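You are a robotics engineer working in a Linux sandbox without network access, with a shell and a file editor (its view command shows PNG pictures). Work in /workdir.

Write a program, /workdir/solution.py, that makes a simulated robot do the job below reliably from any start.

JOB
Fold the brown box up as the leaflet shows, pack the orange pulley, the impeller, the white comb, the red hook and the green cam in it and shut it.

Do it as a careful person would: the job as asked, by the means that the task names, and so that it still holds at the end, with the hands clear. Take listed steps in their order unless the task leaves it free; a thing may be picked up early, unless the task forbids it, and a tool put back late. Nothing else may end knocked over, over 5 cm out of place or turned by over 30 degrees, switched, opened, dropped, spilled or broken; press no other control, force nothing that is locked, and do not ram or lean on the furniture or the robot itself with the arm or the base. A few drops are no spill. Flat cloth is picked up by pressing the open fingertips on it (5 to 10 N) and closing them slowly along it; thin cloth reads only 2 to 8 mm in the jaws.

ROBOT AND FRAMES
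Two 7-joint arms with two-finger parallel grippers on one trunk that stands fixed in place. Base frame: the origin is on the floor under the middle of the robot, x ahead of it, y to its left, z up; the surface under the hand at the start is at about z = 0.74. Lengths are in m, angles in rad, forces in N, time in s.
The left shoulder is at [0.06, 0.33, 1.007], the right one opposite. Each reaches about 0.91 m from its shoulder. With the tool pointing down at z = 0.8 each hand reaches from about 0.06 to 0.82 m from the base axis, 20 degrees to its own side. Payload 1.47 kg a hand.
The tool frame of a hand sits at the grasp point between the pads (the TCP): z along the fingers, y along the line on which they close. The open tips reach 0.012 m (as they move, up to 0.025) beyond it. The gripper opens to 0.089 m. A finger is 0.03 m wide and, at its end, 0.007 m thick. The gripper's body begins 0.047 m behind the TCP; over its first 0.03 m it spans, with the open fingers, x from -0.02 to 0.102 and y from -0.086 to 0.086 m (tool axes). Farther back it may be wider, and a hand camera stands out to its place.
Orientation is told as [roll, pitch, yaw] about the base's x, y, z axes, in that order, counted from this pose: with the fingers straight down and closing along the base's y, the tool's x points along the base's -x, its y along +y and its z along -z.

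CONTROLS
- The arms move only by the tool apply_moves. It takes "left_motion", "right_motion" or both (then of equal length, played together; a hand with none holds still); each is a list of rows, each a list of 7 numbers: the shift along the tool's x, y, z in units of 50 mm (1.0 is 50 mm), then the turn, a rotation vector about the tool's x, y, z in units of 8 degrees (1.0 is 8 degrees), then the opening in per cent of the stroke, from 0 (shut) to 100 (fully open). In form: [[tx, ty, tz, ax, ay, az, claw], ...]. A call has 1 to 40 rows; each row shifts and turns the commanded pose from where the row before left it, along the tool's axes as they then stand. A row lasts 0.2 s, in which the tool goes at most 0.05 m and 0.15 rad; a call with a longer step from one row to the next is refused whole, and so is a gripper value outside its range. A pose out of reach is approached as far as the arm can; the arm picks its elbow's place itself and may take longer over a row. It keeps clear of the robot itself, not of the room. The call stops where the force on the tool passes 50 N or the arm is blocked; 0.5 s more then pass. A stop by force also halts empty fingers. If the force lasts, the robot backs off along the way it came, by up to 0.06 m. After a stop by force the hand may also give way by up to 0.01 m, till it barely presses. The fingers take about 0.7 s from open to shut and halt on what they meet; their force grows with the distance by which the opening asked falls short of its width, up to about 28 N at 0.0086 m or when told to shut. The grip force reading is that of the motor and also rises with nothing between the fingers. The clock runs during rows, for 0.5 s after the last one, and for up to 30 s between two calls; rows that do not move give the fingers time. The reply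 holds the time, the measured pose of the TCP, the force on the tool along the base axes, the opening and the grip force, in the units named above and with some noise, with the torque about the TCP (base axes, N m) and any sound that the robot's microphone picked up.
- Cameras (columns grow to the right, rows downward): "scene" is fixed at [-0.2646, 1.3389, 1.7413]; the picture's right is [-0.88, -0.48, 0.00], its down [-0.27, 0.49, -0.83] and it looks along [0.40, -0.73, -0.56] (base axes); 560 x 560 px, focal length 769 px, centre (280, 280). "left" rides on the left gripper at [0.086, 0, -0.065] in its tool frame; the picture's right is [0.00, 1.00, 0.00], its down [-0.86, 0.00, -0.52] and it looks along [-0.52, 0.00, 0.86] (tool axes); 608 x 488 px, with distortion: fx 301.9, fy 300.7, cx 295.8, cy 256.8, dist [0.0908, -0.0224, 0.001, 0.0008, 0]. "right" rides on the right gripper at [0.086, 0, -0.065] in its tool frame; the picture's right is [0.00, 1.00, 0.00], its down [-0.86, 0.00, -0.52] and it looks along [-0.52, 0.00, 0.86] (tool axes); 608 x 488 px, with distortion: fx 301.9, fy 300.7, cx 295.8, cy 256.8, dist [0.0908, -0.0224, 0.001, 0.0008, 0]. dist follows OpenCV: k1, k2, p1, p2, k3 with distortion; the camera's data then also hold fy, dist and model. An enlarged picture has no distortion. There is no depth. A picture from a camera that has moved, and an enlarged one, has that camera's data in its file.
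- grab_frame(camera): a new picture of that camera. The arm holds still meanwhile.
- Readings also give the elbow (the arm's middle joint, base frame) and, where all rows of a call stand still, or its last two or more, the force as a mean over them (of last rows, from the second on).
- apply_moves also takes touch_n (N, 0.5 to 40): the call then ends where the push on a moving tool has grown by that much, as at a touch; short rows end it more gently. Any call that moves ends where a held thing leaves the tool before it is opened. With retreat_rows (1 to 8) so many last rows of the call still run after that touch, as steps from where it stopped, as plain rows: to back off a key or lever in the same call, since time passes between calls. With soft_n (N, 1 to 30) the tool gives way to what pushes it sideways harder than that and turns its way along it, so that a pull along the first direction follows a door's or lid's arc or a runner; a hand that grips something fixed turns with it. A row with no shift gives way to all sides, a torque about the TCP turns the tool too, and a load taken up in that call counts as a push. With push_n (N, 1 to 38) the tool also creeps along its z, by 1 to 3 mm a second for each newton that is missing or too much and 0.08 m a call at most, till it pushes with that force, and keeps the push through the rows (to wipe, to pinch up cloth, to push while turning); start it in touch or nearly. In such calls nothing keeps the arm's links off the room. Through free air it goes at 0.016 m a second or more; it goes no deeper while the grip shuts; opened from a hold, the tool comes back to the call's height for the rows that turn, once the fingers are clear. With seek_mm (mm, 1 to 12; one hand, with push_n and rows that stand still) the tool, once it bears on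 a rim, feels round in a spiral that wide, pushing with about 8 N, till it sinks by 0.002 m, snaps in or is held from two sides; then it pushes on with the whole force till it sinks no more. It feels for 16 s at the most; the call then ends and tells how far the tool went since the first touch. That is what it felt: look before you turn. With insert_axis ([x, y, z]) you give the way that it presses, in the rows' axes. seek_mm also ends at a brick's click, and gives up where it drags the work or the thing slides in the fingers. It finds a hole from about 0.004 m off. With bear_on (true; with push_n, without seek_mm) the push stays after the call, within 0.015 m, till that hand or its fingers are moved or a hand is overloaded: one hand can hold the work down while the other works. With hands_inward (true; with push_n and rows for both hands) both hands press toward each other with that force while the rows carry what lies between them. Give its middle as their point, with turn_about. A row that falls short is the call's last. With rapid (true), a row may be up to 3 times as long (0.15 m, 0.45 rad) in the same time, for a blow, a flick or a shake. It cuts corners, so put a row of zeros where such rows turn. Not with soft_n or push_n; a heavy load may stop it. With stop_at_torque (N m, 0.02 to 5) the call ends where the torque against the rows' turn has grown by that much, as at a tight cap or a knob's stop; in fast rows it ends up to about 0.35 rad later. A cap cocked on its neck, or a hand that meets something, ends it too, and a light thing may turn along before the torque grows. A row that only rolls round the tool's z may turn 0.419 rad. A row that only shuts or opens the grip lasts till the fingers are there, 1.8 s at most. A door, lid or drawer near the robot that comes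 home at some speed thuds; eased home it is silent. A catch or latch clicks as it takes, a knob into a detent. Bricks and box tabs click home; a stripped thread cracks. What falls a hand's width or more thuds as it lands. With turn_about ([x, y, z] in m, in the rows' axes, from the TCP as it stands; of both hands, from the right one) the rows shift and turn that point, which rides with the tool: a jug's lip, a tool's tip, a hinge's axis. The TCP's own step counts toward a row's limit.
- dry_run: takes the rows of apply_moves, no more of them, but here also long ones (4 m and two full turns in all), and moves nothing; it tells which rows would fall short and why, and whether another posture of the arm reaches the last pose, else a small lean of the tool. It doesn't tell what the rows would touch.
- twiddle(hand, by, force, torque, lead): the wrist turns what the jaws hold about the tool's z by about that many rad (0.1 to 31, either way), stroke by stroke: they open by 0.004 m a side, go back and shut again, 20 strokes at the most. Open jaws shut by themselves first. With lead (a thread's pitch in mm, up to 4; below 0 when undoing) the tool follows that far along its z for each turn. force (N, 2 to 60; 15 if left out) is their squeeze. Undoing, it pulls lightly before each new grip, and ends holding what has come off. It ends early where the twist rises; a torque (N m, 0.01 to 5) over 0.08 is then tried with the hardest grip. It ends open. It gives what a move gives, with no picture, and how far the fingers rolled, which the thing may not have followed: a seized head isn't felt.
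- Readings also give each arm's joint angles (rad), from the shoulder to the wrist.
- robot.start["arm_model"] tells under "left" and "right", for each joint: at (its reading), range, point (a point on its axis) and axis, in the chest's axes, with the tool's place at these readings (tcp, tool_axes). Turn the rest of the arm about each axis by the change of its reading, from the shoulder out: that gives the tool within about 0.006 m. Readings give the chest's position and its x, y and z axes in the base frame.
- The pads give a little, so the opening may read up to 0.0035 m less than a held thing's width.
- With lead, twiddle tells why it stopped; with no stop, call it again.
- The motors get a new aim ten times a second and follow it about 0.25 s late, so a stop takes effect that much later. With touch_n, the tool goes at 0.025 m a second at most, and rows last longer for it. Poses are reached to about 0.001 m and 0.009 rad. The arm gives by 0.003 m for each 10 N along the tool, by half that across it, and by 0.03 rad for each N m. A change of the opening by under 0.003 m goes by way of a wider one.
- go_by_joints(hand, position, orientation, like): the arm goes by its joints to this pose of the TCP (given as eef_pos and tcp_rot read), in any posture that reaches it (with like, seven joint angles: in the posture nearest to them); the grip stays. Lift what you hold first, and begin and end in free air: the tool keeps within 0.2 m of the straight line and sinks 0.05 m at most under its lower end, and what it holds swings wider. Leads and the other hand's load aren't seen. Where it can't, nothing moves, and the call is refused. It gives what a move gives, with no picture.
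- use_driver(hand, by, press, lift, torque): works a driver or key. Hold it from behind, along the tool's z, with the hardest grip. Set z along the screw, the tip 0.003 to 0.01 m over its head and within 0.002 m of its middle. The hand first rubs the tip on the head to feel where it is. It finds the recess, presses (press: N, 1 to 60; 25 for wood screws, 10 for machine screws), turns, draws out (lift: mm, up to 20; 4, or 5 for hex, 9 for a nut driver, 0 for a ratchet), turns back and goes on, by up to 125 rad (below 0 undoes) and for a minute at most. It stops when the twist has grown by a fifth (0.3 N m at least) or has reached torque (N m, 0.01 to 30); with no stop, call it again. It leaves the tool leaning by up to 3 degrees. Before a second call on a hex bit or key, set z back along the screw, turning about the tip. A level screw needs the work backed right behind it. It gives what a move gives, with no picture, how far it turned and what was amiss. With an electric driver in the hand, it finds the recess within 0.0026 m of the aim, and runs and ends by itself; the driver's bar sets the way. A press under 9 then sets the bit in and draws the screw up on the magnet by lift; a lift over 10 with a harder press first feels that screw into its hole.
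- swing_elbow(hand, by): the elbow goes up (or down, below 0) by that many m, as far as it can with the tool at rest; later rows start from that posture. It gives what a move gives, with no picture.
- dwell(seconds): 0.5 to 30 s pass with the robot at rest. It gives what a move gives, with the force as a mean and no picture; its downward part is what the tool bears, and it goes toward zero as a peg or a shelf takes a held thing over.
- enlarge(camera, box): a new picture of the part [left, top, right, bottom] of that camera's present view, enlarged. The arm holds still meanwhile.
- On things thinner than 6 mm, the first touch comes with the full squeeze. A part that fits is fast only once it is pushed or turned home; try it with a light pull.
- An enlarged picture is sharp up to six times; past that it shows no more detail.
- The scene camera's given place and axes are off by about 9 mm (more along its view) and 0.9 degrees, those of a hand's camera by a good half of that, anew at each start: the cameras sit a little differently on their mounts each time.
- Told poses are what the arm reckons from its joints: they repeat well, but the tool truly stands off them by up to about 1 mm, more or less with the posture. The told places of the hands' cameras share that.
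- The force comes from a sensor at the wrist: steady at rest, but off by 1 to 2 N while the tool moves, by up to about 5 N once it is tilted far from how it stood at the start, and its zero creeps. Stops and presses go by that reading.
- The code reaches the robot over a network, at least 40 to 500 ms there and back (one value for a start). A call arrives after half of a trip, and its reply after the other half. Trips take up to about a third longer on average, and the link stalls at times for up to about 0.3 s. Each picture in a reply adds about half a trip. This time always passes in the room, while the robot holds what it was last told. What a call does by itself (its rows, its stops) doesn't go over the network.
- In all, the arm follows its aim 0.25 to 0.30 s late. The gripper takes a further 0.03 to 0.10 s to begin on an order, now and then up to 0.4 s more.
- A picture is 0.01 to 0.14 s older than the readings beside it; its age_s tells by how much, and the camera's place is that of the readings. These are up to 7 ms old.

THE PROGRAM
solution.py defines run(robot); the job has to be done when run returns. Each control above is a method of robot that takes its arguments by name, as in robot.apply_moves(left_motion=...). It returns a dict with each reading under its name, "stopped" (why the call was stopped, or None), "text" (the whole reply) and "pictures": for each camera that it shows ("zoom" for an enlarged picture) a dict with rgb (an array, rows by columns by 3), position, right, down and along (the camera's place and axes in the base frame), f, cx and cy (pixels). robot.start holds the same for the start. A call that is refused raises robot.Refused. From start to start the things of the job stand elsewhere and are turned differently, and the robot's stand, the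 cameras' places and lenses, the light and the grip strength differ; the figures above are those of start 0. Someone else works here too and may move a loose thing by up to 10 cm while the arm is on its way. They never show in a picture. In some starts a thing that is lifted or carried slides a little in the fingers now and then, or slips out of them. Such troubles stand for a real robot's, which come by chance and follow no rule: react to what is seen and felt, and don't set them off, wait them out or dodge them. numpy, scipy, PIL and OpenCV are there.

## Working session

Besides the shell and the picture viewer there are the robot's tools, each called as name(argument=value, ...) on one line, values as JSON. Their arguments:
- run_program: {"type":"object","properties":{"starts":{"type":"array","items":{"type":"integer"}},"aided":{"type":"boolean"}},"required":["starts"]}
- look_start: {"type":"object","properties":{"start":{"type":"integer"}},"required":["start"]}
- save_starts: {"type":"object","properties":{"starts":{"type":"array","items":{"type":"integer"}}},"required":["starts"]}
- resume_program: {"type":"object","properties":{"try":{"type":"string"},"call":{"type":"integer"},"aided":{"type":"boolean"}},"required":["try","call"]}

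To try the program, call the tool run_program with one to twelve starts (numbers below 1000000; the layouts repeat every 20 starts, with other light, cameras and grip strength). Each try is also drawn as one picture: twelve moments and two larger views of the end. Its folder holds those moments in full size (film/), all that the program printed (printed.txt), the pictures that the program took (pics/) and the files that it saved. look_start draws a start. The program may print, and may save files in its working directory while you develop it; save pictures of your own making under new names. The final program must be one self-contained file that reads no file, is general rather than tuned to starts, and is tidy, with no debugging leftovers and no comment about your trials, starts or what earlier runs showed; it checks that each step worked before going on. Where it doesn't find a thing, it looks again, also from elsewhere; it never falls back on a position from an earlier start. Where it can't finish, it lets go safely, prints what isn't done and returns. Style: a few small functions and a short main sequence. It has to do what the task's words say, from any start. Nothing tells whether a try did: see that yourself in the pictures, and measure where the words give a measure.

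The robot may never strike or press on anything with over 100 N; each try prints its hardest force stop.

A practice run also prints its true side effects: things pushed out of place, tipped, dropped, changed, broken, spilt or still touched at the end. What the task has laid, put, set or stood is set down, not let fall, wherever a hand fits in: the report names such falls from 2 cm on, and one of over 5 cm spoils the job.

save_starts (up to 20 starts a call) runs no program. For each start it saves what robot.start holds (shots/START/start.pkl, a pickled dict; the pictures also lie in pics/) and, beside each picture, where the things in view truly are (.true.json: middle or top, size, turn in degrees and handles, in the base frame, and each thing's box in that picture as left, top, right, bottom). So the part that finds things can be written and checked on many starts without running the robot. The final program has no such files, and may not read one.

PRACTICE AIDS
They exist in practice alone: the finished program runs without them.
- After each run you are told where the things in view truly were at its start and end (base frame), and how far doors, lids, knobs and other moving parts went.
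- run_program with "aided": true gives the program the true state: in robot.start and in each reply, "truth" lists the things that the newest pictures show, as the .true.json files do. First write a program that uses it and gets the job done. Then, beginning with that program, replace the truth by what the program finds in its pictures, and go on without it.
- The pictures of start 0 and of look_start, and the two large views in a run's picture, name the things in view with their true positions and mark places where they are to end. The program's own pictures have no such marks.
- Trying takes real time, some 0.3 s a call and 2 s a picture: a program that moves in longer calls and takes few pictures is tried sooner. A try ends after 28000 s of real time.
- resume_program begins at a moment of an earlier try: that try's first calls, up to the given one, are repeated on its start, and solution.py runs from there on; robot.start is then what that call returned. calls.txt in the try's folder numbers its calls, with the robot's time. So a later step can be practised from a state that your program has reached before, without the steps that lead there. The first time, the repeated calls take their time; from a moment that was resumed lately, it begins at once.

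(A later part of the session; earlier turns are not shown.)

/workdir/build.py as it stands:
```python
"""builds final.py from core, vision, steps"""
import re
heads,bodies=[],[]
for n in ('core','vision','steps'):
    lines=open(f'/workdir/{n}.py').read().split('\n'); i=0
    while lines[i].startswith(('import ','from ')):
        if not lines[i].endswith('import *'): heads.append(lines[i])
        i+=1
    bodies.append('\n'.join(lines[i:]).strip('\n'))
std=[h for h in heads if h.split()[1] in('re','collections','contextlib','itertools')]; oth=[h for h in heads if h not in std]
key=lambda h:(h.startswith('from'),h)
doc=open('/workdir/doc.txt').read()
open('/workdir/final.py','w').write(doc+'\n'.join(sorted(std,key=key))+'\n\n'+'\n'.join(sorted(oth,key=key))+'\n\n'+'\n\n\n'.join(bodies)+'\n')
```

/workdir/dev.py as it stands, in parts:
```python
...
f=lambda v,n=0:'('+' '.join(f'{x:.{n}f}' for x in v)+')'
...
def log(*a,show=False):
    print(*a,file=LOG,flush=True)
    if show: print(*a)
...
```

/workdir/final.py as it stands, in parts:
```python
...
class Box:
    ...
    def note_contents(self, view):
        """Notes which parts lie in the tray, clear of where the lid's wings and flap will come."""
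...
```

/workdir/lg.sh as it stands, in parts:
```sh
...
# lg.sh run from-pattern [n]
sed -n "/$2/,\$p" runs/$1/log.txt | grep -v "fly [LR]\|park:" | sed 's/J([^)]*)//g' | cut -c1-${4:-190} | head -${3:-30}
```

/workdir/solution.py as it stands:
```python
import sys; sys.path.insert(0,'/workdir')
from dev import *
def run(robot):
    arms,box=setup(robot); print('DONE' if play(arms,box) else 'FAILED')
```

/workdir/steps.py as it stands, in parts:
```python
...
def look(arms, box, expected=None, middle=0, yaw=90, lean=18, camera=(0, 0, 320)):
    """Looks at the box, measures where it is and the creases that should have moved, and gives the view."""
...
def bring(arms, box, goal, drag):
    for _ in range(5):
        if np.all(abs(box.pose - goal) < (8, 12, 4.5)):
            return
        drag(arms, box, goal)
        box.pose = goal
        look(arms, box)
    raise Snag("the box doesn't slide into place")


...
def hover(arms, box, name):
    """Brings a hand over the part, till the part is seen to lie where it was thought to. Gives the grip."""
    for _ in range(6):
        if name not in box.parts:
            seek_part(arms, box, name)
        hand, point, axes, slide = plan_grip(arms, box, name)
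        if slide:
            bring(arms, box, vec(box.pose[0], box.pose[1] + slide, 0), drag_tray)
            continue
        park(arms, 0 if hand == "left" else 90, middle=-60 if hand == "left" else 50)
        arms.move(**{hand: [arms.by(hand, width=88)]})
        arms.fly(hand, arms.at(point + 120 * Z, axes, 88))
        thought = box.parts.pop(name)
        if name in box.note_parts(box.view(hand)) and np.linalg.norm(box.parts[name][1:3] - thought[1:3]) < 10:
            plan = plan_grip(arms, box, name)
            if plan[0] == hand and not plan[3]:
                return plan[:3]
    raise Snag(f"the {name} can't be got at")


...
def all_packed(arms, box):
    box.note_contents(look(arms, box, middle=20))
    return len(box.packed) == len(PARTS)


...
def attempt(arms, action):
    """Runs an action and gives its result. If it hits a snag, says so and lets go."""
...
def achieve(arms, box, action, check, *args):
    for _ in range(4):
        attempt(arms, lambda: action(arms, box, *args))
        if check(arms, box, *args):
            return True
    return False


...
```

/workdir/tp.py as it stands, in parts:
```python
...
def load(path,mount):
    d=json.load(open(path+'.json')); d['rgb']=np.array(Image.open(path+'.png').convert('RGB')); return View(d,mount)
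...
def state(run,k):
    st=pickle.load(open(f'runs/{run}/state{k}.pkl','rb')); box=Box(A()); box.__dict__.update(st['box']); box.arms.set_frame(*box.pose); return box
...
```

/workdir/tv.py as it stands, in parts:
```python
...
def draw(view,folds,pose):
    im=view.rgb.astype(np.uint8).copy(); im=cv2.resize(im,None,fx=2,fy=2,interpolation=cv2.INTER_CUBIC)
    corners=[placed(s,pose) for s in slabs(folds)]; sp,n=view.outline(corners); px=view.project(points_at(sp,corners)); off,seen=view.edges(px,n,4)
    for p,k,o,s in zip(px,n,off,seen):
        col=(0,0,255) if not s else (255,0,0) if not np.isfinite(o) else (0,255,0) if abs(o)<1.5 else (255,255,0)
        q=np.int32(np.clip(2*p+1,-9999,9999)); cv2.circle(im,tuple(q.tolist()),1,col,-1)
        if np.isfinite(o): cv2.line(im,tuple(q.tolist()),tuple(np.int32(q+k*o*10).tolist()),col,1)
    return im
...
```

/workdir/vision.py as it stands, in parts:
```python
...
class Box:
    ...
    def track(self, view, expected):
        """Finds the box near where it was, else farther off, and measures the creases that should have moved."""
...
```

```bash
cd /workdir && show(){ sed -n "/^#$2\[/,\$p" runs/$1/log.txt | grep -v "fly [LR].*J([^)]*)$\|park:\|look:\|hover:" | sed 's/J([^)]*)//g; s/the commanded pose.*//; s/the force on the tool changed by as much as was asked/touch/' | cut -c1-170 | head -$3; }
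echo == 31; show 074_start31 229 36; echo == 37; show 074_start37 261 24; grep -h "STEP 11" -A400 runs/074_start37/log.txt | grep PARTS | cut -c1-150
```

```text
== 31
#229[648.4] pick:385 R(82.3 -278.5 28.2) e(0 -0 0) F(-0 0 0) w67.7 
#230[650.2] pick:386 R(82.5 -278.3 2.7) e(1 0 -0) F(-0 0 0) w67.7 
#231[652.3] pick:388 R(82.0 -278.4 3.2) e(0 0 0) F(-0 0 -0) w49.6 
#232[655.2] pick:392 R(81.5 -278.8 121.4) e(0 0 0) F(-1 -0 -0)  stopped in row 6 (right hand): the held thing left the tool; 
SNAG #232 a move was cut short ['pick:392']
#233[659.1] let_go:24 L(-0.5 359.7 340.0) e(-0 0 0) F(-0 0 -0) 
#234[663.0] let_go:24 R(81.0 -339.0 242.0) e(-1 -0 1) F(-1 0 0) 
   FIT #239 1.00 [375.2  54.7   0.3]  | true (1 0 1) 0 0 bw38 lbe87 llw96 ls89 lf62 rbe85 rlw95 wt82
   PARTS #239
   PARTS #245 hookm6(0 -1 -4) combm7(0 2 0) pulleym2(-1 0 -7) camm2(-1 -1 -20)
#247[683.9] pick:385 R(-36.2 -231.2 28.1) e(1 -0 0) F(-0 0 0) w40.3 
#248[685.6] pick:386 R(-36.3 -230.7 17.0) e(0 0 0) F(-1 -0 1) w40.7  stopped in row 4 (right hand): touch; 
SNAG #248 the fingers don't get round the white comb ['pick:387']
#249[689.6] let_go:24 L(0.6 359.5 340.6) e(0 -0 1) F(-0 0 -0) 
#250[693.5] let_go:24 R(-36.8 -291.3 138.7) e(-1 -1 0) F(-0 0 -0) w50.3 
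   FIT #255 1.00 [375.   54.4   0.3]  | true (1 1 1) 0 0 bw38 lbe87 llw96 ls89 lf62 rbe85 rlw95 wt82
   PARTS #255
   PARTS #261 hookm7(1 -1 -5) combm9(-0 1 0) pulleym0(-2 -0 -7) impellerm1(-2 -1 44)
#263[715.3] pick:385 R(-105.5 -270.5 34.1) e(0 -0 1) F(-0 0 -0) w59.9 
#264[717.2] pick:386 R(-105.8 -270.6 8.7) e(0 -0 0) F(-0 0 0) w59.9 
#265[719.2] pick:388 R(-106.0 -270.6 8.3) e(-0 -0 -0) F(-0 0 0) w41.4 
#266[721.3] pick:392 R(-105.9 -270.5 128.9) e(0 -0 0) F(-1 0 -0) w41.4 
#268[727.8] set_down:404 R(47.3 -19.7 29.0) e(0 0 0) F(-0 1 0)  stopped in row 8 (right hand): the held thing left the tool; 
SNAG #268 a move was cut short ['set_down:404']
#270[732.9] let_go:24 L(-0.5 360.0 339.8) e(-1 1 0) F(-0 -0 -0) 
#271[736.8] let_go:24 R(46.8 -79.5 149.3) e(-0 0 0) F(-0 0 -0) 
   FIT #276 1.00 [375.4  54.3   0.2]  | true (1 1 1) 0 0 bw38 lbe87 llw96 ls89 lf62 rbe85 rlw95 wt82
   PARTS #276 pulleym2(0 -0 6)
   PARTS #282 camm0(-2 -0 -6)
#284[757.6] pick:385 R(91.3 -177.1 27.3) e(-0 0 -1) F(0 0 -0) w50.0 
#285[759.5] pick:386 R(92.5 -176.6 2.4) e(1 1 -1) F(-0 0 -0) w50.0 
#286[761.0] pick:388 R(92.4 -176.8 2.8) e(1 0 -0) F(-0 0 -0) w31.4 
#287[763.1] pick:392 R(91.2 -176.7 122.6) e(-1 1 -0) F(-0 1 -1) w31.1 
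#289[768.8] set_down:404 R(36.2 31.5 29.5) e(0 1 -0) F(-0 1 -0) w31.1 
#290[771.1] set_down:405 R(36.1 31.6 3.9) e(0 0 0) F(-0 0 1) w31.1  stopped in row 6 (right hand): touch; 
#291[772.6] set_down:409 R(36.0 31.8 4.6) e(-0 0 -0) F(-0 0 -0) w40.3 
== 37
#261[666.9] pick:385 R(220.3 -176.2 27.7) e(0 -0 -0) F(0 -0 0) w39.5 
#262[668.7] pick:386 R(220.1 -175.4 3.2) e(0 1 0) F(0 -0 0) w39.5 
#263[670.0] pick:388 R(219.7 -175.6 2.9) e(-0 1 -0) F(0 -0 0) w22.1 
#264[672.0] pick:392 R(219.8 -176.5 122.8) e(-0 -0 -0) F(-0 -0 -0) w21.6 
#265[673.2] fly R(216 -170 123) e(256 -205 -2)  heard: thud stopped (right hand): the held thing left the tool; 
SNAG #265 a move was cut short ['set_down:403', 'fly:31', 'fly:181']
#266[676.9] let_go:24 L(-0.3 359.8 339.6) e(-1 1 0) F(-0 -0 0) 
#267[680.7] let_go:24 R(216.1 -231.3 244.1) e(-0 -1 1) F(-0 -0 0) 
   FIT #272 1.00 [373.9 111.8   0.1]  | true (0 0 1) 0 0 bw38 lbe87 llw96 ls89 lf63 rbe85 rlw96 wt82
   PARTS #272 hookm0(-3 -0 -4) camm1(1 3 22)
   PARTS #278 pulleym0(0 0 -35) impellerm1(-2 -1 2)
#280[700.4] pick:385 R(-110.7 -260.1 30.1) e(1 -0 -0) F(-0 -0 -0) w60.5 
#281[702.2] pick:386 R(-110.9 -259.3 5.0) e(0 0 -0) F(-0 -0 -0) w60.5 
#282[703.5] pick:388 R(-110.4 -259.0 4.3) e(1 1 -1) F(-0 -1 0) 
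SNAG #282 the orange pulley isn't gripped ['pick:391']
#283[707.4] let_go:24 L(0.1 360.5 340.2) e(0 -0 0) F(-0 -0 0) 
#284[711.2] let_go:24 R(-111.1 -320.2 123.9) e(0 -1 -1) F(-0 -0 0) 
   FIT #289 1.00 [374.2 111.4   0.1]  | true (-0 1 1) 0 0 bw38 lbe87 llw96 ls89 lf63 rbe85 rlw96 wt82
   PARTS #289 hookm1(-2 -0 -4) camm0(2 1 16)
   PARTS #295 camm0(-1 0 -15)
#297[732.1] pick:385 R(212.6 -42.3 28.0) e(-1 0 0) F(-1 -0 0) w49.6 
#298[734.1] pick:386 R(213.1 -41.7 3.8) e(-0 1 1) F(-0 -0 0) w49.6 
#299[735.4] pick:388 R(212.9 -42.0 2.9) e(-0 0 -0) F(-0 -0 0) w31.1 
#300[737.4] pick:392 R(213.2 -42.7 122.9) e(-0 -0 -0) F(-0 0 -0) w31.1 
   PARTS #238 hookm3(-2 -2 -4) combm1(-1 -2 1) camm2(-3 -0 -23)
   PARTS #253 hookm1(-2 -0 -1) camm1(1 3 24)
   PARTS #259 combm1(0 -0 1)
   PARTS #272 hookm0(-3 -0 -4) camm1(1 3 22)
   PARTS #278 pulleym0(0 0 -35) impellerm1(-2 -1 2)
   PARTS #289 hookm1(-2 -0 -4) camm0(2 1 16)
   PARTS #295 camm0(-1 0 -15)
   PARTS #310 hookm1(-3 0 -4) camm2(0 1 1)
   PARTS #316 impellerm0(-3 0 43)
   PARTS #331 hookm0(-2 -1 -2) camm1(-0 1 -3) impellerm1(-0 1 -23)
   PARTS #336 hookm2(-3 -0 -4) camm1(-1 1 1) impellerm1(-1 1 -21)
   PARTS #342 combm1(1 -4 6)
   PARTS #348 combm2(2 -1 -4)
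   PARTS #363 hookm1(-1 -1 0) combm2(-1 0 6) camm2(-0 -1 -4) impellerm1(-0 1 -24)
   PARTS #369 pulleym1(-1 0 -7)
   PARTS #375 pulleym0(-1 0 -29)
   PARTS #390 hookm1(-2 -1 -2) combm2(-1 1 -4) pulleym3(0 -1 -9) camm1(0 1 -3) impellerm0(-0 1 -23)
   PARTS #395 hookm1(-2 -1 -3) combm2(-1 0 -4) pulleym2(0 -2 36) camm2(0 -0 -7) impellerm0(-0 0 -22)
```

```bash
cd /workdir && for s in 21 23 24 25 31 33 35 37; do echo -n "$s shares: "; grep "FIT" runs/074_start$s/log.txt | awk '{printf "%s ",$3}'; echo; grep -i "click" runs/074_start$s/log.txt | sed 's/J([^)]*)//g' | cut -c1-110; grep -c drag_blank:9[0-9] runs/074_start$s/log.txt; done; cat tp.py tv.py
```

```text
21 shares: 1.00 1.00 1.00 1.00 1.00 0.99 1.00 1.00 1.00 1.00 1.00 1.00 1.00 1.00 1.00 1.00 1.00 1.00 1.00 1.00 1.00 1.00 
#130[349.5] fold_front:245 R(-0.1 -74.3 57.3) e(0 0 0) F(-1 0 1)  heard: click, click stopped in row 11 (right
2
23 shares: 1.00 1.00 1.00 1.00 1.00 1.00 1.00 1.00 1.00 1.00 1.00 1.00 1.00 1.00 0.96 0.96 1.00 1.00 1.00 1.00 1.00 
#147[385.3] fold_front:245 R(-0.2 -73.6 56.6) e(0 0 0) F(-1 -3 1)  heard: click, click stopped in row 11 (righ
4
24 shares: 1.00 1.00 1.00 1.00 1.00 1.00 1.00 1.00 1.00 1.00 1.00 1.00 1.00 1.00 1.00 1.00 1.00 1.00 1.00 0.91 
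#130[391.8] fold_front:245 R(0.5 -74.6 56.5) e(0 0 0) F(-1 -1 2)  heard: click, click stopped in row 11 (right
2
25 shares: 0.99 1.00 1.00 1.00 1.00 1.00 1.00 1.00 1.00 1.00 1.00 1.00 1.00 1.00 1.00 1.00 1.00 1.00 1.00 1.00 1.00 0.94 
#130[362.8] fold_front:245 R(0.1 -74.2 56.8) e(0 0 0) F(-1 -2 2)  heard: click, click stopped in row 11 (right
2
31 shares: 1.00 1.00 1.00 1.00 1.00 1.00 1.00 1.00 1.00 1.00 1.00 1.00 1.00 1.00 1.00 1.00 1.00 1.00 1.00 1.00 1.00 1.00 0.98 
#128[377.1] fold_front:245 R(-0.5 -73.2 56.2) e(-0 1 8) F(-4 -4 12)  heard: click, click
2
33 shares: 0.98 1.00 1.00 1.00 1.00 1.00 1.00 1.00 1.00 1.00 1.00 1.00 0.99 1.00 1.00 1.00 1.00 1.00 1.00 1.00 
#130[373.0] fold_front:245 R(0.1 -75.0 57.2) e(0 0 0) F(0 -1 1)  heard: click, click stopped in row 11 (right 
2
35 shares: 1.00 1.00 1.00 1.00 1.00 1.00 1.00 1.00 1.00 1.00 1.00 1.00 1.00 1.00 1.00 1.00 1.00 1.00 0.99 0.95 
#129[391.9] fold_front:245 R(1.0 -73.1 56.4) e(1 1 8) F(-4 -3 12)  heard: click, click
2
37 shares: 1.00 1.00 1.00 1.00 1.00 1.00 1.00 1.00 1.00 1.00 1.00 1.00 1.00 1.00 1.00 1.00 1.00 1.00 1.00 1.00 1.00 1.00 1.00 0.87 
#128[358.5] fold_front:245 R(-0.2 -74.2 56.6) e(0 0 0) F(-1 -1 2)  heard: click, click stopped in row 11 (righ
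2
import json,pickle,sys
from PIL import Image
from steps import *
def load(path,mount):
    d=json.load(open(path+'.json')); d['rgb']=np.array(Image.open(path+'.png').convert('RGB')); return View(d,mount)
class A(Arms):
    def __init__(s): s.origin,s.frame=vec(0,0,740),np.eye(3)
def state(run,k):
    st=pickle.load(open(f'runs/{run}/state{k}.pkl','rb')); box=Box(A()); box.__dict__.update(st['box']); box.arms.set_frame(*box.pose); return box
if __name__=='__main__':
    import time
    box=state('057_start10',13); v=load('runs/059_start10/pics/356_left',box.mounts['left']); box.track(v)
    t=time.time(); print(box.contents(v),time.time()-t); box.parts={}; print(box.note_parts(v),{k:p.round(0) for k,p in box.parts.items()},time.time()-t)
    c=hues(v,box.table_map()&bare(v,box.corners()))
    for n,p in PARTS.items():
        u,vv,_=box.arms.to_box(PLAN[footprint(v,c,p,3)]).T; i=(abs(u)<85)&(abs(vv)<80); print(n,i.sum(),u[i].min(),u[i].max(),vv[i].min(),vv[i].max())
import pickle,sys,time
from vision import *
np.set_printoptions(precision=2,suppress=True,linewidth=200)
def draw(view,folds,pose):
    im=view.rgb.astype(np.uint8).copy(); im=cv2.resize(im,None,fx=2,fy=2,interpolation=cv2.INTER_CUBIC)
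    corners=[placed(s,pose) for s in slabs(folds)]; sp,n=view.outline(corners); px=view.project(points_at(sp,corners)); off,seen=view.edges(px,n,4)
    for p,k,o,s in zip(px,n,off,seen):
        col=(0,0,255) if not s else (255,0,0) if not np.isfinite(o) else (0,255,0) if abs(o)<1.5 else (255,255,0)
        q=np.int32(np.clip(2*p+1,-9999,9999)); cv2.circle(im,tuple(q.tolist()),1,col,-1)
        if np.isfinite(o): cv2.line(im,tuple(q.tolist()),tuple(np.int32(q+k*o*10).tolist()),col,1)
    return im
if __name__=='__main__':
  for k in (0,9,19,27):
    S=pickle.load(open(f'runs/054_start{k}/shots.pkl','rb')); M={h:np.zeros(6) for h in HANDS}
    vs=[View(p,M[h]) for h,p,t in S]; use=[vs[i] for i in (0,2,3,4)]
    b=[t for t in S[0][2] if t['name']=='brown box'][0]
    t=time.time(); p=search([vs[0],vs[3]],{},vec(440,120,0),(160,160,45)); t1=time.time()
    p1,_,q=fit(use,{},p,mounts=list(M.values()))
    print(k,b['centre'],b['yaw'],p,p1,round(q,2),M,round(t1-t,1),round(time.time()-t1,1))
    for v in vs: r=fit([v],{},p1); print('    ',r[0]-p1,round(r[2],2))
    if k==19: cv2.imwrite('pics/a.png',np.vstack([np.hstack([draw(v,{},p1) for v in use[i:i+2]]) for i in (0,2)])[:,:,::-1])
```

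View /workdir/runs/070_start5/pics/036_left.png

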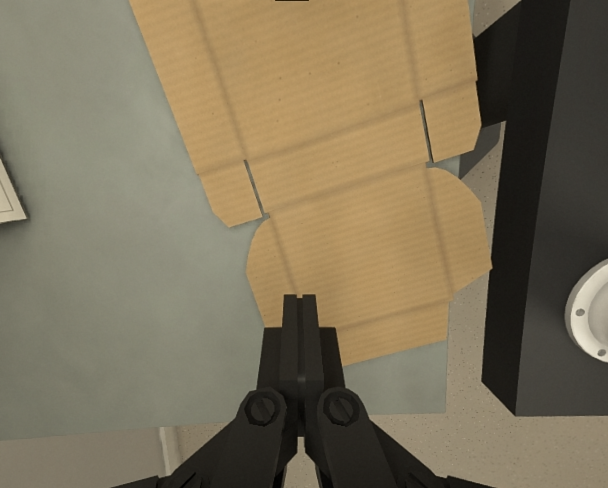

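```bash
cd /workdir && for s in 21 23 24 25 31 33 35 37; do tail -1 runs/074_start$s/log.txt | cut -c1-130; done; cat > t7.py <<'E'
from tp import *; from tv import draw; import glob
ims=[]
for r in ('074_start37','074_start24'):
    box=state(r,12); p=sorted(glob.glob(f'runs/{r}/pics/*_left.png'))[-1][:-4]; v=load(p,box.mounts['left'])
    print(box.track(v,{"back": 90, "lid": 92, "flap": 88}),{k:round(a) for k,a in box.folds.items()})
    ims.append(draw(v,box.folds,box.pose)[100:800,200:1000])
cv2.imwrite('pics/a.png',np.hstack(ims)[:,:,::-1])
E
python3 t7.py; cat t6.py
```

```text
   FIT #382 1.00 [376.5 116.3  -0.6] back120 lid90 flap90 | true (-1 -0 1) -1 0 bw89 fw90 iw96 lbe90 l94 lf86 rbe90 rfe90 wt84
   FIT #370 1.00 [405.8  87.7   1. ] back93 lid90 flap90 | true (-2 0 1) 0 0 bw89 fw90 iw96 lbe90 lfe90 l94 lf86 rbe90 wt83
   FIT #351 0.91 [375.2  54.8  -2.5] back93 lid90 flap90 | true (2 -1 1) 0 0 bw89 fw90 iw95 lbe90 lfe90 l93 lf87 rbe90 wt84
   FIT #373 0.94 [408.4  56.3   0.1] back119 lid90 flap90 | true (-0 -0 1) 0 0 bw89 fw90 iw96 lbe90 lfe90 l94 lf86 rbe90 wt83
   FIT #388 0.98 [378.5  56.9   2. ] back93 lid90 flap90 | true (-1 -1 1) 0 0 bw89 fw90 iw97 lbe90 lfe90 l94 lf86 rbe90 wt82
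   FIT #353 1.00 [453.5  54.8  -0.1] back93 lid90 flap90 | true (1 0 1) 0 0 bw90 fw90 iw96 lbe90 lfe90 l92 lf88 rbe90 wt83
   FIT #351 0.95 [460.7  56.1   0.8] back121 lid90 flap90 | true (-1 -0 1) 1 0 bw89 fw90 iw97 lbe90 lfe90 l93 lf87 rbe90 wt83
   FIT #413 0.87 [379.  114.5   1.9] back93 lid90 flap90 | true (-2 -0 1) 0 0 bw89 fw90 iw96 lbe90 lfe90 l94 lf86 rbe90 wt83
True {('side', -1): 89, ('ear', -1, -1): 90, ('ear', -1, 1): 90, ('side', 1): 90, ('ear', 1, -1): 90, ('ear', 1, 1): 89, 'front': 90, 'rim': 82, 'inner': 98, 'base': 0, 'back': 93, ('wing', -1): 96, ('wing', 1): 97, 'flap': 90, 'lid': 90}
True {('side', -1): 90, ('ear', -1, -1): 90, ('ear', -1, 1): 94, ('side', 1): 90, ('ear', 1, -1): 90, ('ear', 1, 1): 91, 'front': 90, 'rim': 82, 'inner': 98, 'base': 0, 'back': 93, ('wing', -1): 97, ('wing', 1): 97, 'flap': 90, 'lid': 90}
from tp import *
import vision,glob,re,time
class B(Box):
    def believe(s,p,f,sh): print('   ',p.round(0),{k:round(f[k]) for k in ('back','lid','flap')},round(sh,2)); return super().believe(p,f,sh)
for run in ('066_start0','066_start6','066_start9','066_start19'):
    n=len(set(re.findall(r'FIT #(\d+)',open(f'runs/{run}/log.txt').read().split('STEP 12')[1])))
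    for pic in sorted(glob.glob(f'runs/{run}/pics/*_left.png'))[-n:]:
        box=state(run,12); box.__class__=B; v=load(pic[:-4],box.mounts['left']); box.folds.update(rim=82,inner=98); t=time.time()
        print(pic[5:],box.track(v,{"back":90,"lid":92,"flap": 88}),round(time.time()-t,1))
```

View /workdir/pics/a.png

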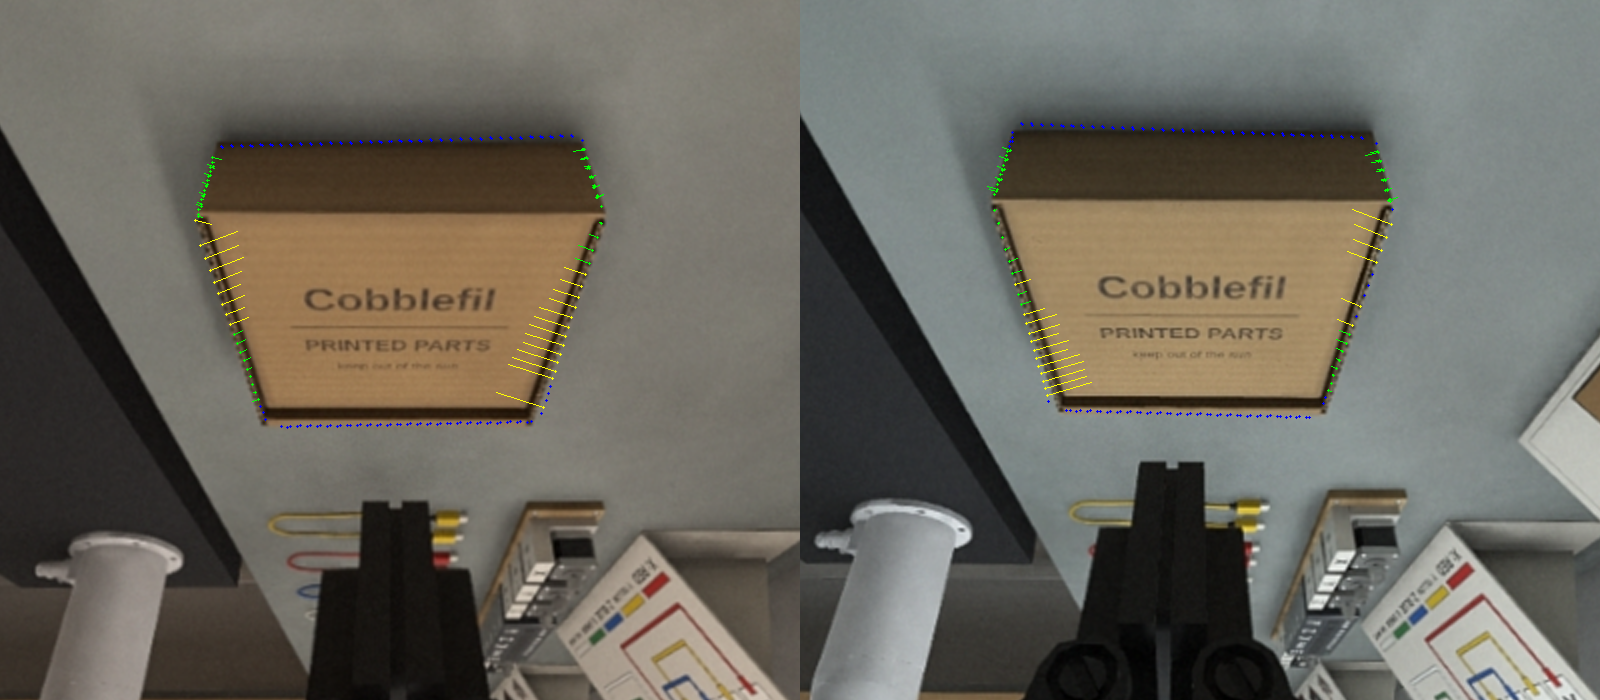

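```bash
cd /workdir && python3 - <<'E'
s=open('steps.py').read()
s=s.replace("        drag(arms, box, goal)\n        box.pose = goal\n        look(arms, box)\n","        attempt(arms, lambda: drag(arms, box, goal))\n        box.pose = goal\n        look(arms, box)\n")
s=s.replace("box.note_contents(look(arms, box, middle=20))","box.note_contents(look(arms, box, {\"back\": box.folds[\"back\"]}, 20))")
s=s.replace("    for _ in range(4):\n        attempt(arms, lambda: action","    for _ in range(6):\n        attempt(arms, lambda: action")
open('steps.py','w').write(s)
E
cat > t8.py <<'E'
from tp import *
import glob,re
# pack looks with 'back' loose
for r in ('074_start21','074_start31','070_start8','070_start16','074_start37'):
    box=state(r,12); L=open(f'runs/{r}/log.txt').read()
    p=sorted(glob.glob(f'runs/{r}/pics/*_left.png'))[-2][:-4]; v=load(p,box.mounts['left'])
    b=box.believe
    box.believe=lambda p,f,s:(print(r,p.round(1),round(f['back'],1),round(s,2)),b(p,f,s))[1]
    box.track(v,{"back":box.folds["back"]})
E
python3 t8.py; python3 build.py && cp final.py solution.py && python3 -c "import solution" && awk 'length>120' solution.py | wc -l
```

```text
074_start21 [ 3.761e+02  1.136e+02 -2.000e-01] 37.8 1.0
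074_start31 [3.752e+02 5.470e+01 3.000e-01] 38.5 1.0
070_start8 [424.9 113.5  -2.1] 35.4 1.0
070_start16 [458.2  88.4  -8.1] 36.6 1.0
074_start37 [3.742e+02 1.121e+02 1.000e-01] 37.3 1.0
5
```

run_program(starts=[110,112,114,118,100,106,109,102,107,108,116,119])

```text
start 110: the program ran to its end; ended at 793 s after 350 calls; force stops 0; side effects: none; picture: runs/075_start110/film.png
truly, at the start (base frame, m): brown box middle [0.4, 0.18, 0.741], turned 1.0 degrees; orange pulley middle [0.331, -0.085, 0.748], turned 23.0 degrees; brown box inside top [0.4, 0.182, 0.743], turned 1.0 degrees; impeller middle [0.444, -0.093, 0.748], turned 101.0 degrees; white comb middle [0.584, 0.038, 0.748], turned -97.0 degrees; red hook middle [0.455, -0.177, 0.748], turned 105.0 degrees; green cam middle [0.368, -0.194, 0.748], turned -44.0 degrees; brown box right side middle [0.513, 0.182, 0.741], turned to -0.0 degrees (shut 90.0, open 0.0); brown box front wall middle [0.403, 0.072, 0.741], turned to -0.0 degrees (shut 90.0, open 0.0); brown box back wall middle [0.398, 0.288, 0.741], turned to -0.0 degrees (shut 90.0, open 0.0); brown box right front ear middle [0.516, 0.075, 0.741], turned to -0.0 degrees (shut 90.0, open 0.0); brown box wall top middle [0.403, 0.042, 0.741], turned to -0.0 degrees (shut 90.0, open 0.0); yellow plug middle [0.434, -0.276, 0.745], turned -90.0 degrees; brown box left side middle [0.287, 0.177, 0.741], turned to -0.0 degrees (shut 90.0, open 0.0); brown box right back ear middle [0.511, 0.29, 0.741], turned to 0.0 degrees (shut 90.0, open 0.0); yellow plug middle [0.434, -0.324, 0.745], turned -90.0 degrees
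truly, at the end (base frame, m): brown box back wall middle [0.376, 0.149, 0.768], turned to 88.6 degrees (shut 90.0, open 0.0); brown box wall top middle [0.376, -0.012, 0.795], turned to 83.9 degrees (shut 90.0, open 0.0); brown box lid middle [0.376, 0.073, 0.791], turned to 93.9 degrees (shut 90.0, open 0.0); brown box front wall middle [0.376, -0.015, 0.768], turned to 89.5 degrees (shut 90.0, open 0.0); brown box inner wall middle [0.376, -0.008, 0.769], turned to 95.3 degrees (shut 90.0, open 0.0); brown box left lid wing middle [0.296, 0.07, 0.771], turned to 95.9 degrees (shut 90.0, open 0.0); brown box right lid wing middle [0.456, 0.071, 0.771], turned to 94.6 degrees (shut 90.0, open 0.0); brown box left side middle [0.289, 0.066, 0.768], turned to 89.6 degrees (shut 90.0, open 0.0); brown box right side middle [0.463, 0.067, 0.768], turned to 89.6 degrees (shut 90.0, open 0.0); yellow plug middle [0.434, -0.276, 0.745], turned -90.0 degrees; yellow lead middle [0.324, -0.3, 0.743]; yellow plug middle [0.434, -0.324, 0.745], turned -90.0 degrees; red plug middle [0.434, -0.391, 0.745], turned -90.0 degrees; red lead middle [0.325, -0.415, 0.743]; red plug middle [0.434, -0.439, 0.745], turned -90.0 degrees; box leaflet middle [0.751, 0.185, 0.873], turned -86.0 degrees
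truly, parts that move: brown box right side turns from 90 (shut) to 0 (open) degrees: -0 at the start, -0 to 145.6 on the way, 89.6 at the end; brown box front wall turns from 90 (shut) to 0 (open) degrees: -0 at the start, -0 to 92.1 on the way, 89.5 at the end; brown box back wall turns from 90 (shut) to 0 (open) degrees: -0 at the start, -1 to 91 on the way, 88.6 at the end; brown box right front ear turns from 90 (shut) to 0 (open) degrees: -0 at the start, -25.6 to 149.7 on the way, 89.6 at the end; brown box wall top turns from 90 (shut) to 0 (open) degrees: -0 at the start, -0.2 to 98.3 on the way, 83.9 at the end; brown box left side turns from 90 (shut) to 0 (open) degrees: -0 at the start, -0 to 146.1 on the way, 89.6 at the end; brown box right back ear turns from 90 (shut) to 0 (open) degrees: 0 at the start, -25.6 to 151.5 on the way, 89.5 at the end; brown box inner wall turns from 90 (shut) to 0 (open) degrees: -0 at the start, -0 to 107.9 on the way, 95.3 at the end
The box is folded, packed and shut.

start 112: the program ran to its end; ended at 979 s after 379 calls; force stops 0; side effects: none; picture: runs/075_start112/film.png
truly, at the start (base frame, m): brown box middle [0.484, 0.125, 0.741], turned 2.0 degrees; orange pulley middle [0.388, -0.263, 0.748], turned 120.0 degrees; brown box inside top [0.484, 0.127, 0.743], turned 2.0 degrees; impeller middle [0.33, -0.125, 0.748], turned 39.0 degrees; white comb middle [0.549, -0.136, 0.748], turned 57.0 degrees; red hook middle [0.466, -0.276, 0.748], turned -6.0 degrees; green cam middle [0.625, -0.098, 0.748], turned -133.0 degrees; yellow plug middle [0.484, -0.326, 0.745], turned -90.0 degrees; yellow plug middle [0.484, -0.374, 0.745], turned -90.0 degrees; red plug middle [0.484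, -0.441, 0.745], turned -90.0 degrees; brown box left side middle [0.371, 0.121, 0.741], turned to -0.0 degrees (shut 90.0, open 0.0); yellow lead middle [0.374, -0.35, 0.743]; brown box back wall middle [0.481, 0.233, 0.741], turned to -0.0 degrees (shut 90.0, open 0.0); brown box front wall middle [0.488, 0.017, 0.741], turned to -0.0 degrees (shut 90.0, open 0.0); brown box left back ear middle [0.368, 0.229, 0.741], turned to 0.0 degrees (shut 90.0, open 0.0); brown box left front ear middle [0.375, 0.014, 0.741], turned to -0.0 degrees (shut 90.0, open 0.0)
truly, at the end (base frame, m): brown box back wall middle [0.408, 0.135, 0.768], turned to 89.3 degrees (shut 90.0, open 0.0); brown box wall top middle [0.409, -0.025, 0.795], turned to 84.1 degrees (shut 90.0, open 0.0); brown box lid middle [0.408, 0.059, 0.791], turned to 93.1 degrees (shut 90.0, open 0.0); brown box front wall middle [0.409, -0.028, 0.768], turned to 89.5 degrees (shut 90.0, open 0.0); brown box inner wall middle [0.409, -0.021, 0.769], turned to 95.1 degrees (shut 90.0, open 0.0); brown box left lid wing middle [0.328, 0.056, 0.771], turned to 95.8 degrees (shut 90.0, open 0.0); brown box right lid wing middle [0.488, 0.058, 0.771], turned to 95.9 degrees (shut 90.0, open 0.0); brown box left side middle [0.322, 0.053, 0.768], turned to 89.6 degrees (shut 90.0, open 0.0); brown box right side middle [0.495, 0.054, 0.768], turned to 89.6 degrees (shut 90.0, open 0.0); yellow plug middle [0.484, -0.326, 0.745], turned -90.0 degrees; yellow lead middle [0.374, -0.35, 0.743]; yellow plug middle [0.484, -0.374, 0.745], turned -90.0 degrees; red plug middle [0.484, -0.441, 0.745], turned -90.0 degrees; red lead middle [0.375, -0.465, 0.743]; box leaflet middle [0.773, 0.114, 0.873], turned -92.0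 degrees; red plug middle [0.484, -0.489, 0.745], turned -90.0 degrees
truly, parts that move: brown box left side turns from 90 (shut) to 0 (open) degrees: -0 at the start, -0 to 146.1 on the way, 89.6 at the end; brown box back wall turns from 90 (shut) to 0 (open) degrees: -0 at the start, -1 to 91.1 on the way, 89.3 at the end; brown box front wall turns from 90 (shut) to 0 (open) degrees: -0 at the start, -0 to 91.1 on the way, 89.5 at the end; brown box left back ear turns from 90 (shut) to 0 (open) degrees: 0 at the start, -27.1 to 153.8 on the way, 89.6 at the end; brown box left front ear turns from 90 (shut) to 0 (open) degrees: -0 at the start, -27.1 to 153.7 on the way, 89.6 at the end; brown box wall top turns from 90 (shut) to 0 (open) degrees: -0 at the start, -0.3 to 97.8 on the way, 84.1 at the end; brown box right side turns from 90 (shut) to 0 (open) degrees: -0 at the start, -0 to 144.4 on the way, 89.6 at the end; brown box inner wall turns from 90 (shut) to 0 (open) degrees: -0 at the start, -0 to 109.8 on the way, 95.1 at the end
Snag: the orange pulley isn't gripped
The box is folded, packed and shut.

start 114: the program ran to its end; ended at 916 s after 351 calls; force stops 0; side effects: none; picture: runs/075_start114/film.png
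truly, at the start (base frame, m): brown box middle [0.465, 0.085, 0.741], turned 6.0 degrees; orange pulley middle [0.319, -0.097, 0.748], turned 173.0 degrees; brown box inside top [0.465, 0.086, 0.743], turned 6.0 degrees; impeller middle [0.568, -0.18, 0.748], turned 129.0 degrees; white comb middle [0.605, -0.264, 0.748], turned -151.0 degrees; red hook middle [0.413, -0.224, 0.748], turned -65.0 degrees; green cam middle [0.587, -0.072, 0.748], turned -125.0 degrees; yellow plug middle [0.434, -0.374, 0.745], turned -90.0 degrees; yellow plug middle [0.434, -0.326, 0.745], turned -90.0 degrees; red plug middle [0.434, -0.441, 0.745], turned -90.0 degrees; red plug middle [0.434, -0.489, 0.745], turned -90.0 degrees; brown box left side middle [0.353, 0.074, 0.741], turned to -0.0 degrees (shut 90.0, open 0.0); yellow lead middle [0.324, -0.35, 0.743]; brown box left front ear middle [0.363, -0.033, 0.741], turned to -0.0 degrees (shut 90.0, open 0.0); red lead middle [0.325, -0.465, 0.743]; brown box front wall middle [0.476, -0.023, 0.741], turned to -0.0 degrees (shut 90.0, open 0.0)
truly, at the end (base frame, m): brown box back wall middle [0.377, 0.135, 0.768], turned to 89.8 degrees (shut 90.0, open 0.0); brown box wall top middle [0.378, -0.025, 0.795], turned to 82.5 degrees (shut 90.0, open 0.0); brown box lid middle [0.377, 0.058, 0.791], turned to 92.6 degrees (shut 90.0, open 0.0); brown box front wall middle [0.378, -0.029, 0.768], turned to 89.5 degrees (shut 90.0, open 0.0); brown box inner wall middle [0.378, -0.022, 0.769], turned to 96.7 degrees (shut 90.0, open 0.0); brown box left lid wing middle [0.297, 0.055, 0.771], turned to 96.2 degrees (shut 90.0, open 0.0); brown box right lid wing middle [0.457, 0.056, 0.771], turned to 95.7 degrees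 (shut 90.0, open 0.0); brown box left side middle [0.29, 0.053, 0.768], turned to 89.5 degrees (shut 90.0, open 0.0); brown box right side middle [0.464, 0.054, 0.768], turned to 89.5 degrees (shut 90.0, open 0.0); yellow plug middle [0.434, -0.326, 0.745], turned -90.0 degrees; yellow lead middle [0.324, -0.35, 0.743]; yellow plug middle [0.434, -0.374, 0.745], turned -90.0 degrees; red plug middle [0.434, -0.441, 0.745], turned -90.0 degrees; red lead middle [0.325, -0.465, 0.743]; red plug middle [0.434, -0.489, 0.745], turned -90.0 degrees; box leaflet middle [0.754, 0.059, 0.873], turned -86.0 degrees
truly, parts that move: brown box left side turns from 90 (shut) to 0 (open) degrees: -0 at the start, -0 to 146.2 on the way, 89.5 at the end; brown box left front ear turns from 90 (shut) to 0 (open) degrees: -0 at the start, -27.5 to 154.7 on the way, 89.6 at the end; brown box front wall turns from 90 (shut) to 0 (open) degrees: -0 at the start, -0 to 91.1 on the way, 89.5 at the end; brown box inner wall turns from 90 (shut) to 0 (open) degrees: -0 at the start, -0 to 110.1 on the way, 96.7 at the end; brown box wall top turns from 90 (shut) to 0 (open) degrees: -0 at the start, -0.4 to 97.3 on the way, 82.5 at the end; brown box left back ear turns from 90 (shut) to 0 (open) degrees: 0 at the start, -27.4 to 155.6 on the way, 89.6 at the end; brown box back wall turns from 90 (shut) to 0 (open) degrees: -0 at the start, -1 to 91.1 on the way, 89.8 at the end; brown box lid turns from 90 (shut) to 0 (open) degrees: 0 at the start, -0.2 to 92.6 on the way, 92.6 at the end
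The box is folded, packed and shut.

start 118: the program ran to its end; ended at 849 s after 362 calls; force stops 0; side effects: none; picture: runs/075_start118/film.png
truly, at the start (base frame, m): brown box middle [0.367, 0.132, 0.741], turned -18.0 degrees; orange pulley middle [0.418, -0.17, 0.748], turned 100.0 degrees; brown box inside top [0.368, 0.134, 0.743], turned -18.0 degrees; impeller middle [0.3, -0.114, 0.748], turned -61.0 degrees; white comb middle [0.602, -0.133, 0.748], turned -134.0 degrees; red hook middle [0.482, -0.127, 0.748], turned -86.0 degrees; green cam middle [0.616, 0.118, 0.748], turned 5.0 degrees; brown box right side middle [0.475, 0.098, 0.741], turned to -0.0 degrees (shut 90.0, open 0.0); brown box back wall middle [0.4, 0.236, 0.741], turned to -0.0 degrees (shut 90.0, open 0.0); brown box right back ear middle [0.507, 0.201, 0.741], turned to 0.0 degrees (shut 90.0, open 0.0); brown box front wall middle [0.334, 0.029, 0.741], turned to -0.0 degrees (shut 90.0, open 0.0); brown box right front ear middle [0.442, -0.004, 0.741], turned to -0.0 degrees (shut 90.0, open 0.0); brown box lid middle [0.431, 0.334, 0.741], turned to 0.0 degrees (shut 90.0, open 0.0); brown box right lid wing middle [0.529, 0.306, 0.741], turned to 0.0 degrees (shut 90.0, open 0.0); brown box left side middle [0.259, 0.166, 0.741], turned to -0.0 degrees (shut 90.0, open 0.0); brown box left back ear middle [0.292, 0.269, 0.741], turned to 0.0 degrees (shut 90.0, open 0.0)
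truly, at the end (base frame, m): brown box back wall middle [0.405, 0.163, 0.768], turned to 89.9 degrees (shut 90.0, open 0.0); brown box wall top middle [0.407, 0.003, 0.795], turned to 83.5 degrees (shut 90.0, open 0.0); brown box lid middle [0.406, 0.086, 0.791], turned to 92.5 degrees (shut 90.0, open 0.0); brown box front wall middle [0.407, -0.001, 0.768], turned to 89.5 degrees (shut 90.0, open 0.0); brown box inner wall middle [0.407, 0.006, 0.769], turned to 95.7 degrees (shut 90.0, open 0.0); yellow plug middle [0.484, -0.226, 0.745], turned -90.0 degrees; brown box right lid wing middle [0.486, 0.085, 0.771], turned to 94.4 degrees (shut 90.0, open 0.0); yellow lead middle [0.374, -0.25, 0.743]; brown box left lid wing middle [0.326, 0.083, 0.771], turned to 95.6 degrees (shut 90.0, open 0.0); brown box right side middle [0.493, 0.082, 0.768], turned to 89.5 degrees (shut 90.0, open 0.0); brown box left side middle [0.319, 0.08, 0.768], turned to 89.5 degrees (shut 90.0, open 0.0); yellow plug middle [0.484, -0.274, 0.745], turned -90.0 degrees; red plug middle [0.484, -0.341, 0.745], turned -90.0 degrees; red lead middle [0.375, -0.365, 0.743]; red plug middle [0.484, -0.389, 0.745], turned -90.0 degrees; box leaflet middle [0.789, 0.202, 0.873], turned -82.0 degrees
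truly, parts that move: brown box right side turns from 90 (shut) to 0 (open) degrees: -0 at the start, -0 to 145.5 on the way, 89.5 at the end; brown box back wall turns from 90 (shut) to 0 (open) degrees: -0 at the start, -0.6 to 91.2 on the way, 89.9 at the end; brown box right back ear turns from 90 (shut) to 0 (open) degrees: 0 at the start, -25.4 to 153.6 on the way, 89.6 at the end; brown box front wall turns from 90 (shut) to 0 (open) degrees: -0 at the start, -0 to 91.2 on the way, 89.5 at the end; brown box right front ear turns from 90 (shut) to 0 (open) degrees: -0 at the start, -25.4 to 152.5 on the way, 89.6 at the end; brown box lid turns from 90 (shut) to 0 (open) degrees: 0 at the start, -0.3 to 92.5 on the way, 92.5 at the end; brown box right lid wing turns from 90 (shut) to 0 (open) degrees: 0 at the start, 0 to 163.9 on the way, 94.4 at the end; brown box left side turns from 90 (shut) to 0 (open) degrees: -0 at the start, -0 to 146.7 on the way, 89.5 at the end
The box is folded, packed and shut.

start 100: the program ran to its end; ended at 858 s after 381 calls; force stops 0; side effects: none; picture: runs/075_start100/film.png
truly, at the start (base frame, m): brown box middle [0.451, 0.135, 0.741], turned 33.0 degrees; orange pulley middle [0.684, -0.104, 0.748], turned -110.0 degrees; brown box inside top [0.45, 0.136, 0.743], turned 33.0 degrees; impeller middle [0.348, -0.099, 0.748], turned -176.0 degrees; white comb middle [0.577, -0.171, 0.748], turned 38.0 degrees; red hook middle [0.481, -0.138, 0.748], turned -45.0 degrees; green cam middle [0.654, -0.028, 0.748], turned -107.0 degrees; brown box back wall middle [0.391, 0.225, 0.741], turned to -0.0 degrees (shut 90.0, open 0.0); brown box right back ear middle [0.486, 0.287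, 0.741], turned to 0.0 degrees (shut 90.0, open 0.0); brown box right side middle [0.545, 0.197, 0.741], turned to -0.0 degrees (shut 90.0, open 0.0); brown box left back ear middle [0.297, 0.163, 0.741], turned to 0.0 degrees (shut 90.0, open 0.0); brown box left side middle [0.356, 0.073, 0.741], turned to -0.0 degrees (shut 90.0, open 0.0); yellow lead middle [0.424, -0.3, 0.743]; brown box lid middle [0.335, 0.311, 0.741], turned to -0.0 degrees (shut 90.0, open 0.0); brown box front wall middle [0.51, 0.045, 0.741], turned to -0.0 degrees (shut 90.0, open 0.0); brown box right lid wing middle [0.419, 0.371, 0.741], turned to 0.0 degrees (shut 90.0, open 0.0)
truly, at the end (base frame, m): brown box back wall middle [0.456, 0.139, 0.768], turned to 88.9 degrees (shut 90.0, open 0.0); brown box wall top middle [0.455, -0.022, 0.795], turned to 82.3 degrees (shut 90.0, open 0.0); brown box lid middle [0.456, 0.063, 0.792], turned to 93.3 degrees (shut 90.0, open 0.0); brown box front wall middle [0.455, -0.025, 0.768], turned to 89.5 degrees (shut 90.0, open 0.0); brown box inner wall middle [0.455, -0.018, 0.769], turned to 96.8 degrees (shut 90.0, open 0.0); brown box left lid wing middle [0.375, 0.06, 0.771], turned to 95.1 degrees (shut 90.0, open 0.0); brown box right lid wing middle [0.536, 0.06, 0.771], turned to 95.7 degrees (shut 90.0, open 0.0); brown box left side middle [0.369, 0.057, 0.768], turned to 89.6 degrees (shut 90.0, open 0.0); brown box right side middle [0.542, 0.056, 0.768], turned to 89.6 degrees (shut 90.0, open 0.0); yellow plug middle [0.534, -0.276, 0.745], turned -90.0 degrees; yellow lead middle [0.424, -0.3, 0.743]; yellow plug middle [0.534, -0.324, 0.745], turned -90.0 degrees; red plug middle [0.534, -0.391, 0.745], turned -90.0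 degrees; red lead middle [0.425, -0.415, 0.743]; red plug middle [0.534, -0.439, 0.745], turned -90.0 degrees; box leaflet middle [0.855, 0.128, 0.873], turned -88.0 degrees
truly, parts that move: brown box back wall turns from 90 (shut) to 0 (open) degrees: -0 at the start, -1.2 to 90.9 on the way, 88.9 at the end; brown box right back ear turns from 90 (shut) to 0 (open) degrees: 0 at the start, -22.2 to 153.1 on the way, 89.5 at the end; brown box right side turns from 90 (shut) to 0 (open) degrees: -0 at the start, -0 to 144.4 on the way, 89.6 at the end; brown box left back ear turns from 90 (shut) to 0 (open) degrees: 0 at the start, -25.3 to 153.7 on the way, 89.5 at the end; brown box left side turns from 90 (shut) to 0 (open) degrees: -0 at the start, -0 to 145.5 on the way, 89.6 at the end; brown box lid turns from 90 (shut) to 0 (open) degrees: -0 at the start, -0.3 to 93.3 on the way, 93.3 at the end; brown box front wall turns from 90 (shut) to 0 (open) degrees: -0 at the start, -0 to 92.5 on the way, 89.5 at the end; brown box right lid wing turns from 90 (shut) to 0 (open) degrees: 0 at the start, 0 to 165.3 on the way, 95.7 at the end
Snag: the impeller isn't gripped
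The box is folded, packed and shut.

start 106: the program ran to its end; ended at 905 s after 354 calls; force stops 0; side effects: none; picture: runs/075_start106/film.png
truly, at the start (base frame, m): brown box middle [0.407, 0.04, 0.741], turned -26.0 degrees; orange pulley middle [0.479, -0.297, 0.748], turned 14.0 degrees; brown box inside top [0.407, 0.042, 0.743], turned -26.0 degrees; impeller middle [0.311, -0.192, 0.748], turned -62.0 degrees; white comb middle [0.61, -0.05, 0.748], turned 143.0 degrees; red hook middle [0.624, -0.285, 0.748], turned 103.0 degrees; green cam middle [0.591, -0.126, 0.748], turned 2.0 degrees; brown box right back ear middle [0.555, 0.088, 0.741], turned to 0.0 degrees (shut 90.0, open 0.0); brown box back wall middle [0.454, 0.137, 0.741], turned to -0.0 degrees (shut 90.0, open 0.0); brown box right side middle [0.508, -0.009, 0.741], turned to -0.0 degrees (shut 90.0, open 0.0); brown box right lid wing middle [0.592, 0.188, 0.741], turned to 0.0 degrees (shut 90.0, open 0.0); brown box lid middle [0.499, 0.23, 0.741], turned to 0.0 degrees (shut 90.0, open 0.0); brown box left back ear middle [0.352, 0.186, 0.741], turned to 0.0 degrees (shut 90.0, open 0.0); brown box left side middle [0.305, 0.089, 0.741], turned to -0.0 degrees (shut 90.0, open 0.0); brown box right front ear middle [0.461, -0.106, 0.741], turned to -0.0 degrees (shut 90.0, open 0.0); brown box front wall middle [0.359, -0.057, 0.741], turned to -0.0 degrees (shut 90.0, open 0.0)
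truly, at the end (base frame, m): brown box back wall middle [0.408, 0.133, 0.768], turned to 89.1 degrees (shut 90.0, open 0.0); brown box wall top middle [0.409, -0.028, 0.795], turned to 82.5 degrees (shut 90.0, open 0.0); brown box lid middle [0.408, 0.056, 0.791], turned to 93.3 degrees (shut 90.0, open 0.0); brown box front wall middle [0.409, -0.031, 0.768], turned to 89.5 degrees (shut 90.0, open 0.0); brown box inner wall middle [0.409, -0.024, 0.769], turned to 96.7 degrees (shut 90.0, open 0.0); brown box lid flap middle [0.409, -0.02, 0.766], turned to 86.7 degrees (shut 90.0, open 0.0); brown box left lid wing middle [0.329, 0.054, 0.771], turned to 96.4 degrees (shut 90.0, open 0.0); brown box right lid wing middle [0.488, 0.054, 0.771], turned to 95.2 degrees (shut 90.0, open 0.0); brown box left side middle [0.322, 0.05, 0.768], turned to 89.6 degrees (shut 90.0, open 0.0); brown box right side middle [0.495, 0.051, 0.768], turned to 89.6 degrees (shut 90.0, open 0.0); yellow plug middle [0.484, -0.376, 0.745], turned -90.0 degrees; yellow lead middle [0.374, -0.4, 0.743]; yellow plug middle [0.484, -0.424, 0.745], turned -90.0 degrees; red plug middle [0.484, -0.491, 0.745], turned -90.0 degrees; box leaflet middle [0.781, -0.029, 0.873], turned -90.0 degrees; red lead middle [0.375, -0.515, 0.743]
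truly, parts that move: brown box right back ear turns from 90 (shut) to 0 (open) degrees: 0 at the start, -22.3 to 154.3 on the way, 89.6 at the end; brown box back wall turns from 90 (shut) to 0 (open) degrees: -0 at the start, -1.2 to 91 on the way, 89.1 at the end; brown box right side turns from 90 (shut) to 0 (open) degrees: -0 at the start, -0 to 144.4 on the way, 89.6 at the end; brown box right lid wing turns from 90 (shut) to 0 (open) degrees: 0 at the start, 0 to 163.7 on the way, 95.2 at the end; brown box lid turns from 90 (shut) to 0 (open) degrees: 0 at the start, -0.3 to 93.3 on the way, 93.3 at the end; brown box left back ear turns from 90 (shut) to 0 (open) degrees: 0 at the start, -26.3 to 154.5 on the way, 89.6 at the end; brown box left side turns from 90 (shut) to 0 (open) degrees: -0 at the start, -0 to 145.8 on the way, 89.6 at the end; brown box right front ear turns from 90 (shut) to 0 (open) degrees: -0 at the start, -22.4 to 152.1 on the way, 89.6 at the end
The box is folded, packed and shut.

start 109: the program ran to its end; ended at 839 s after 380 calls; force stops 0; side effects: none; picture: runs/075_start109/film.png
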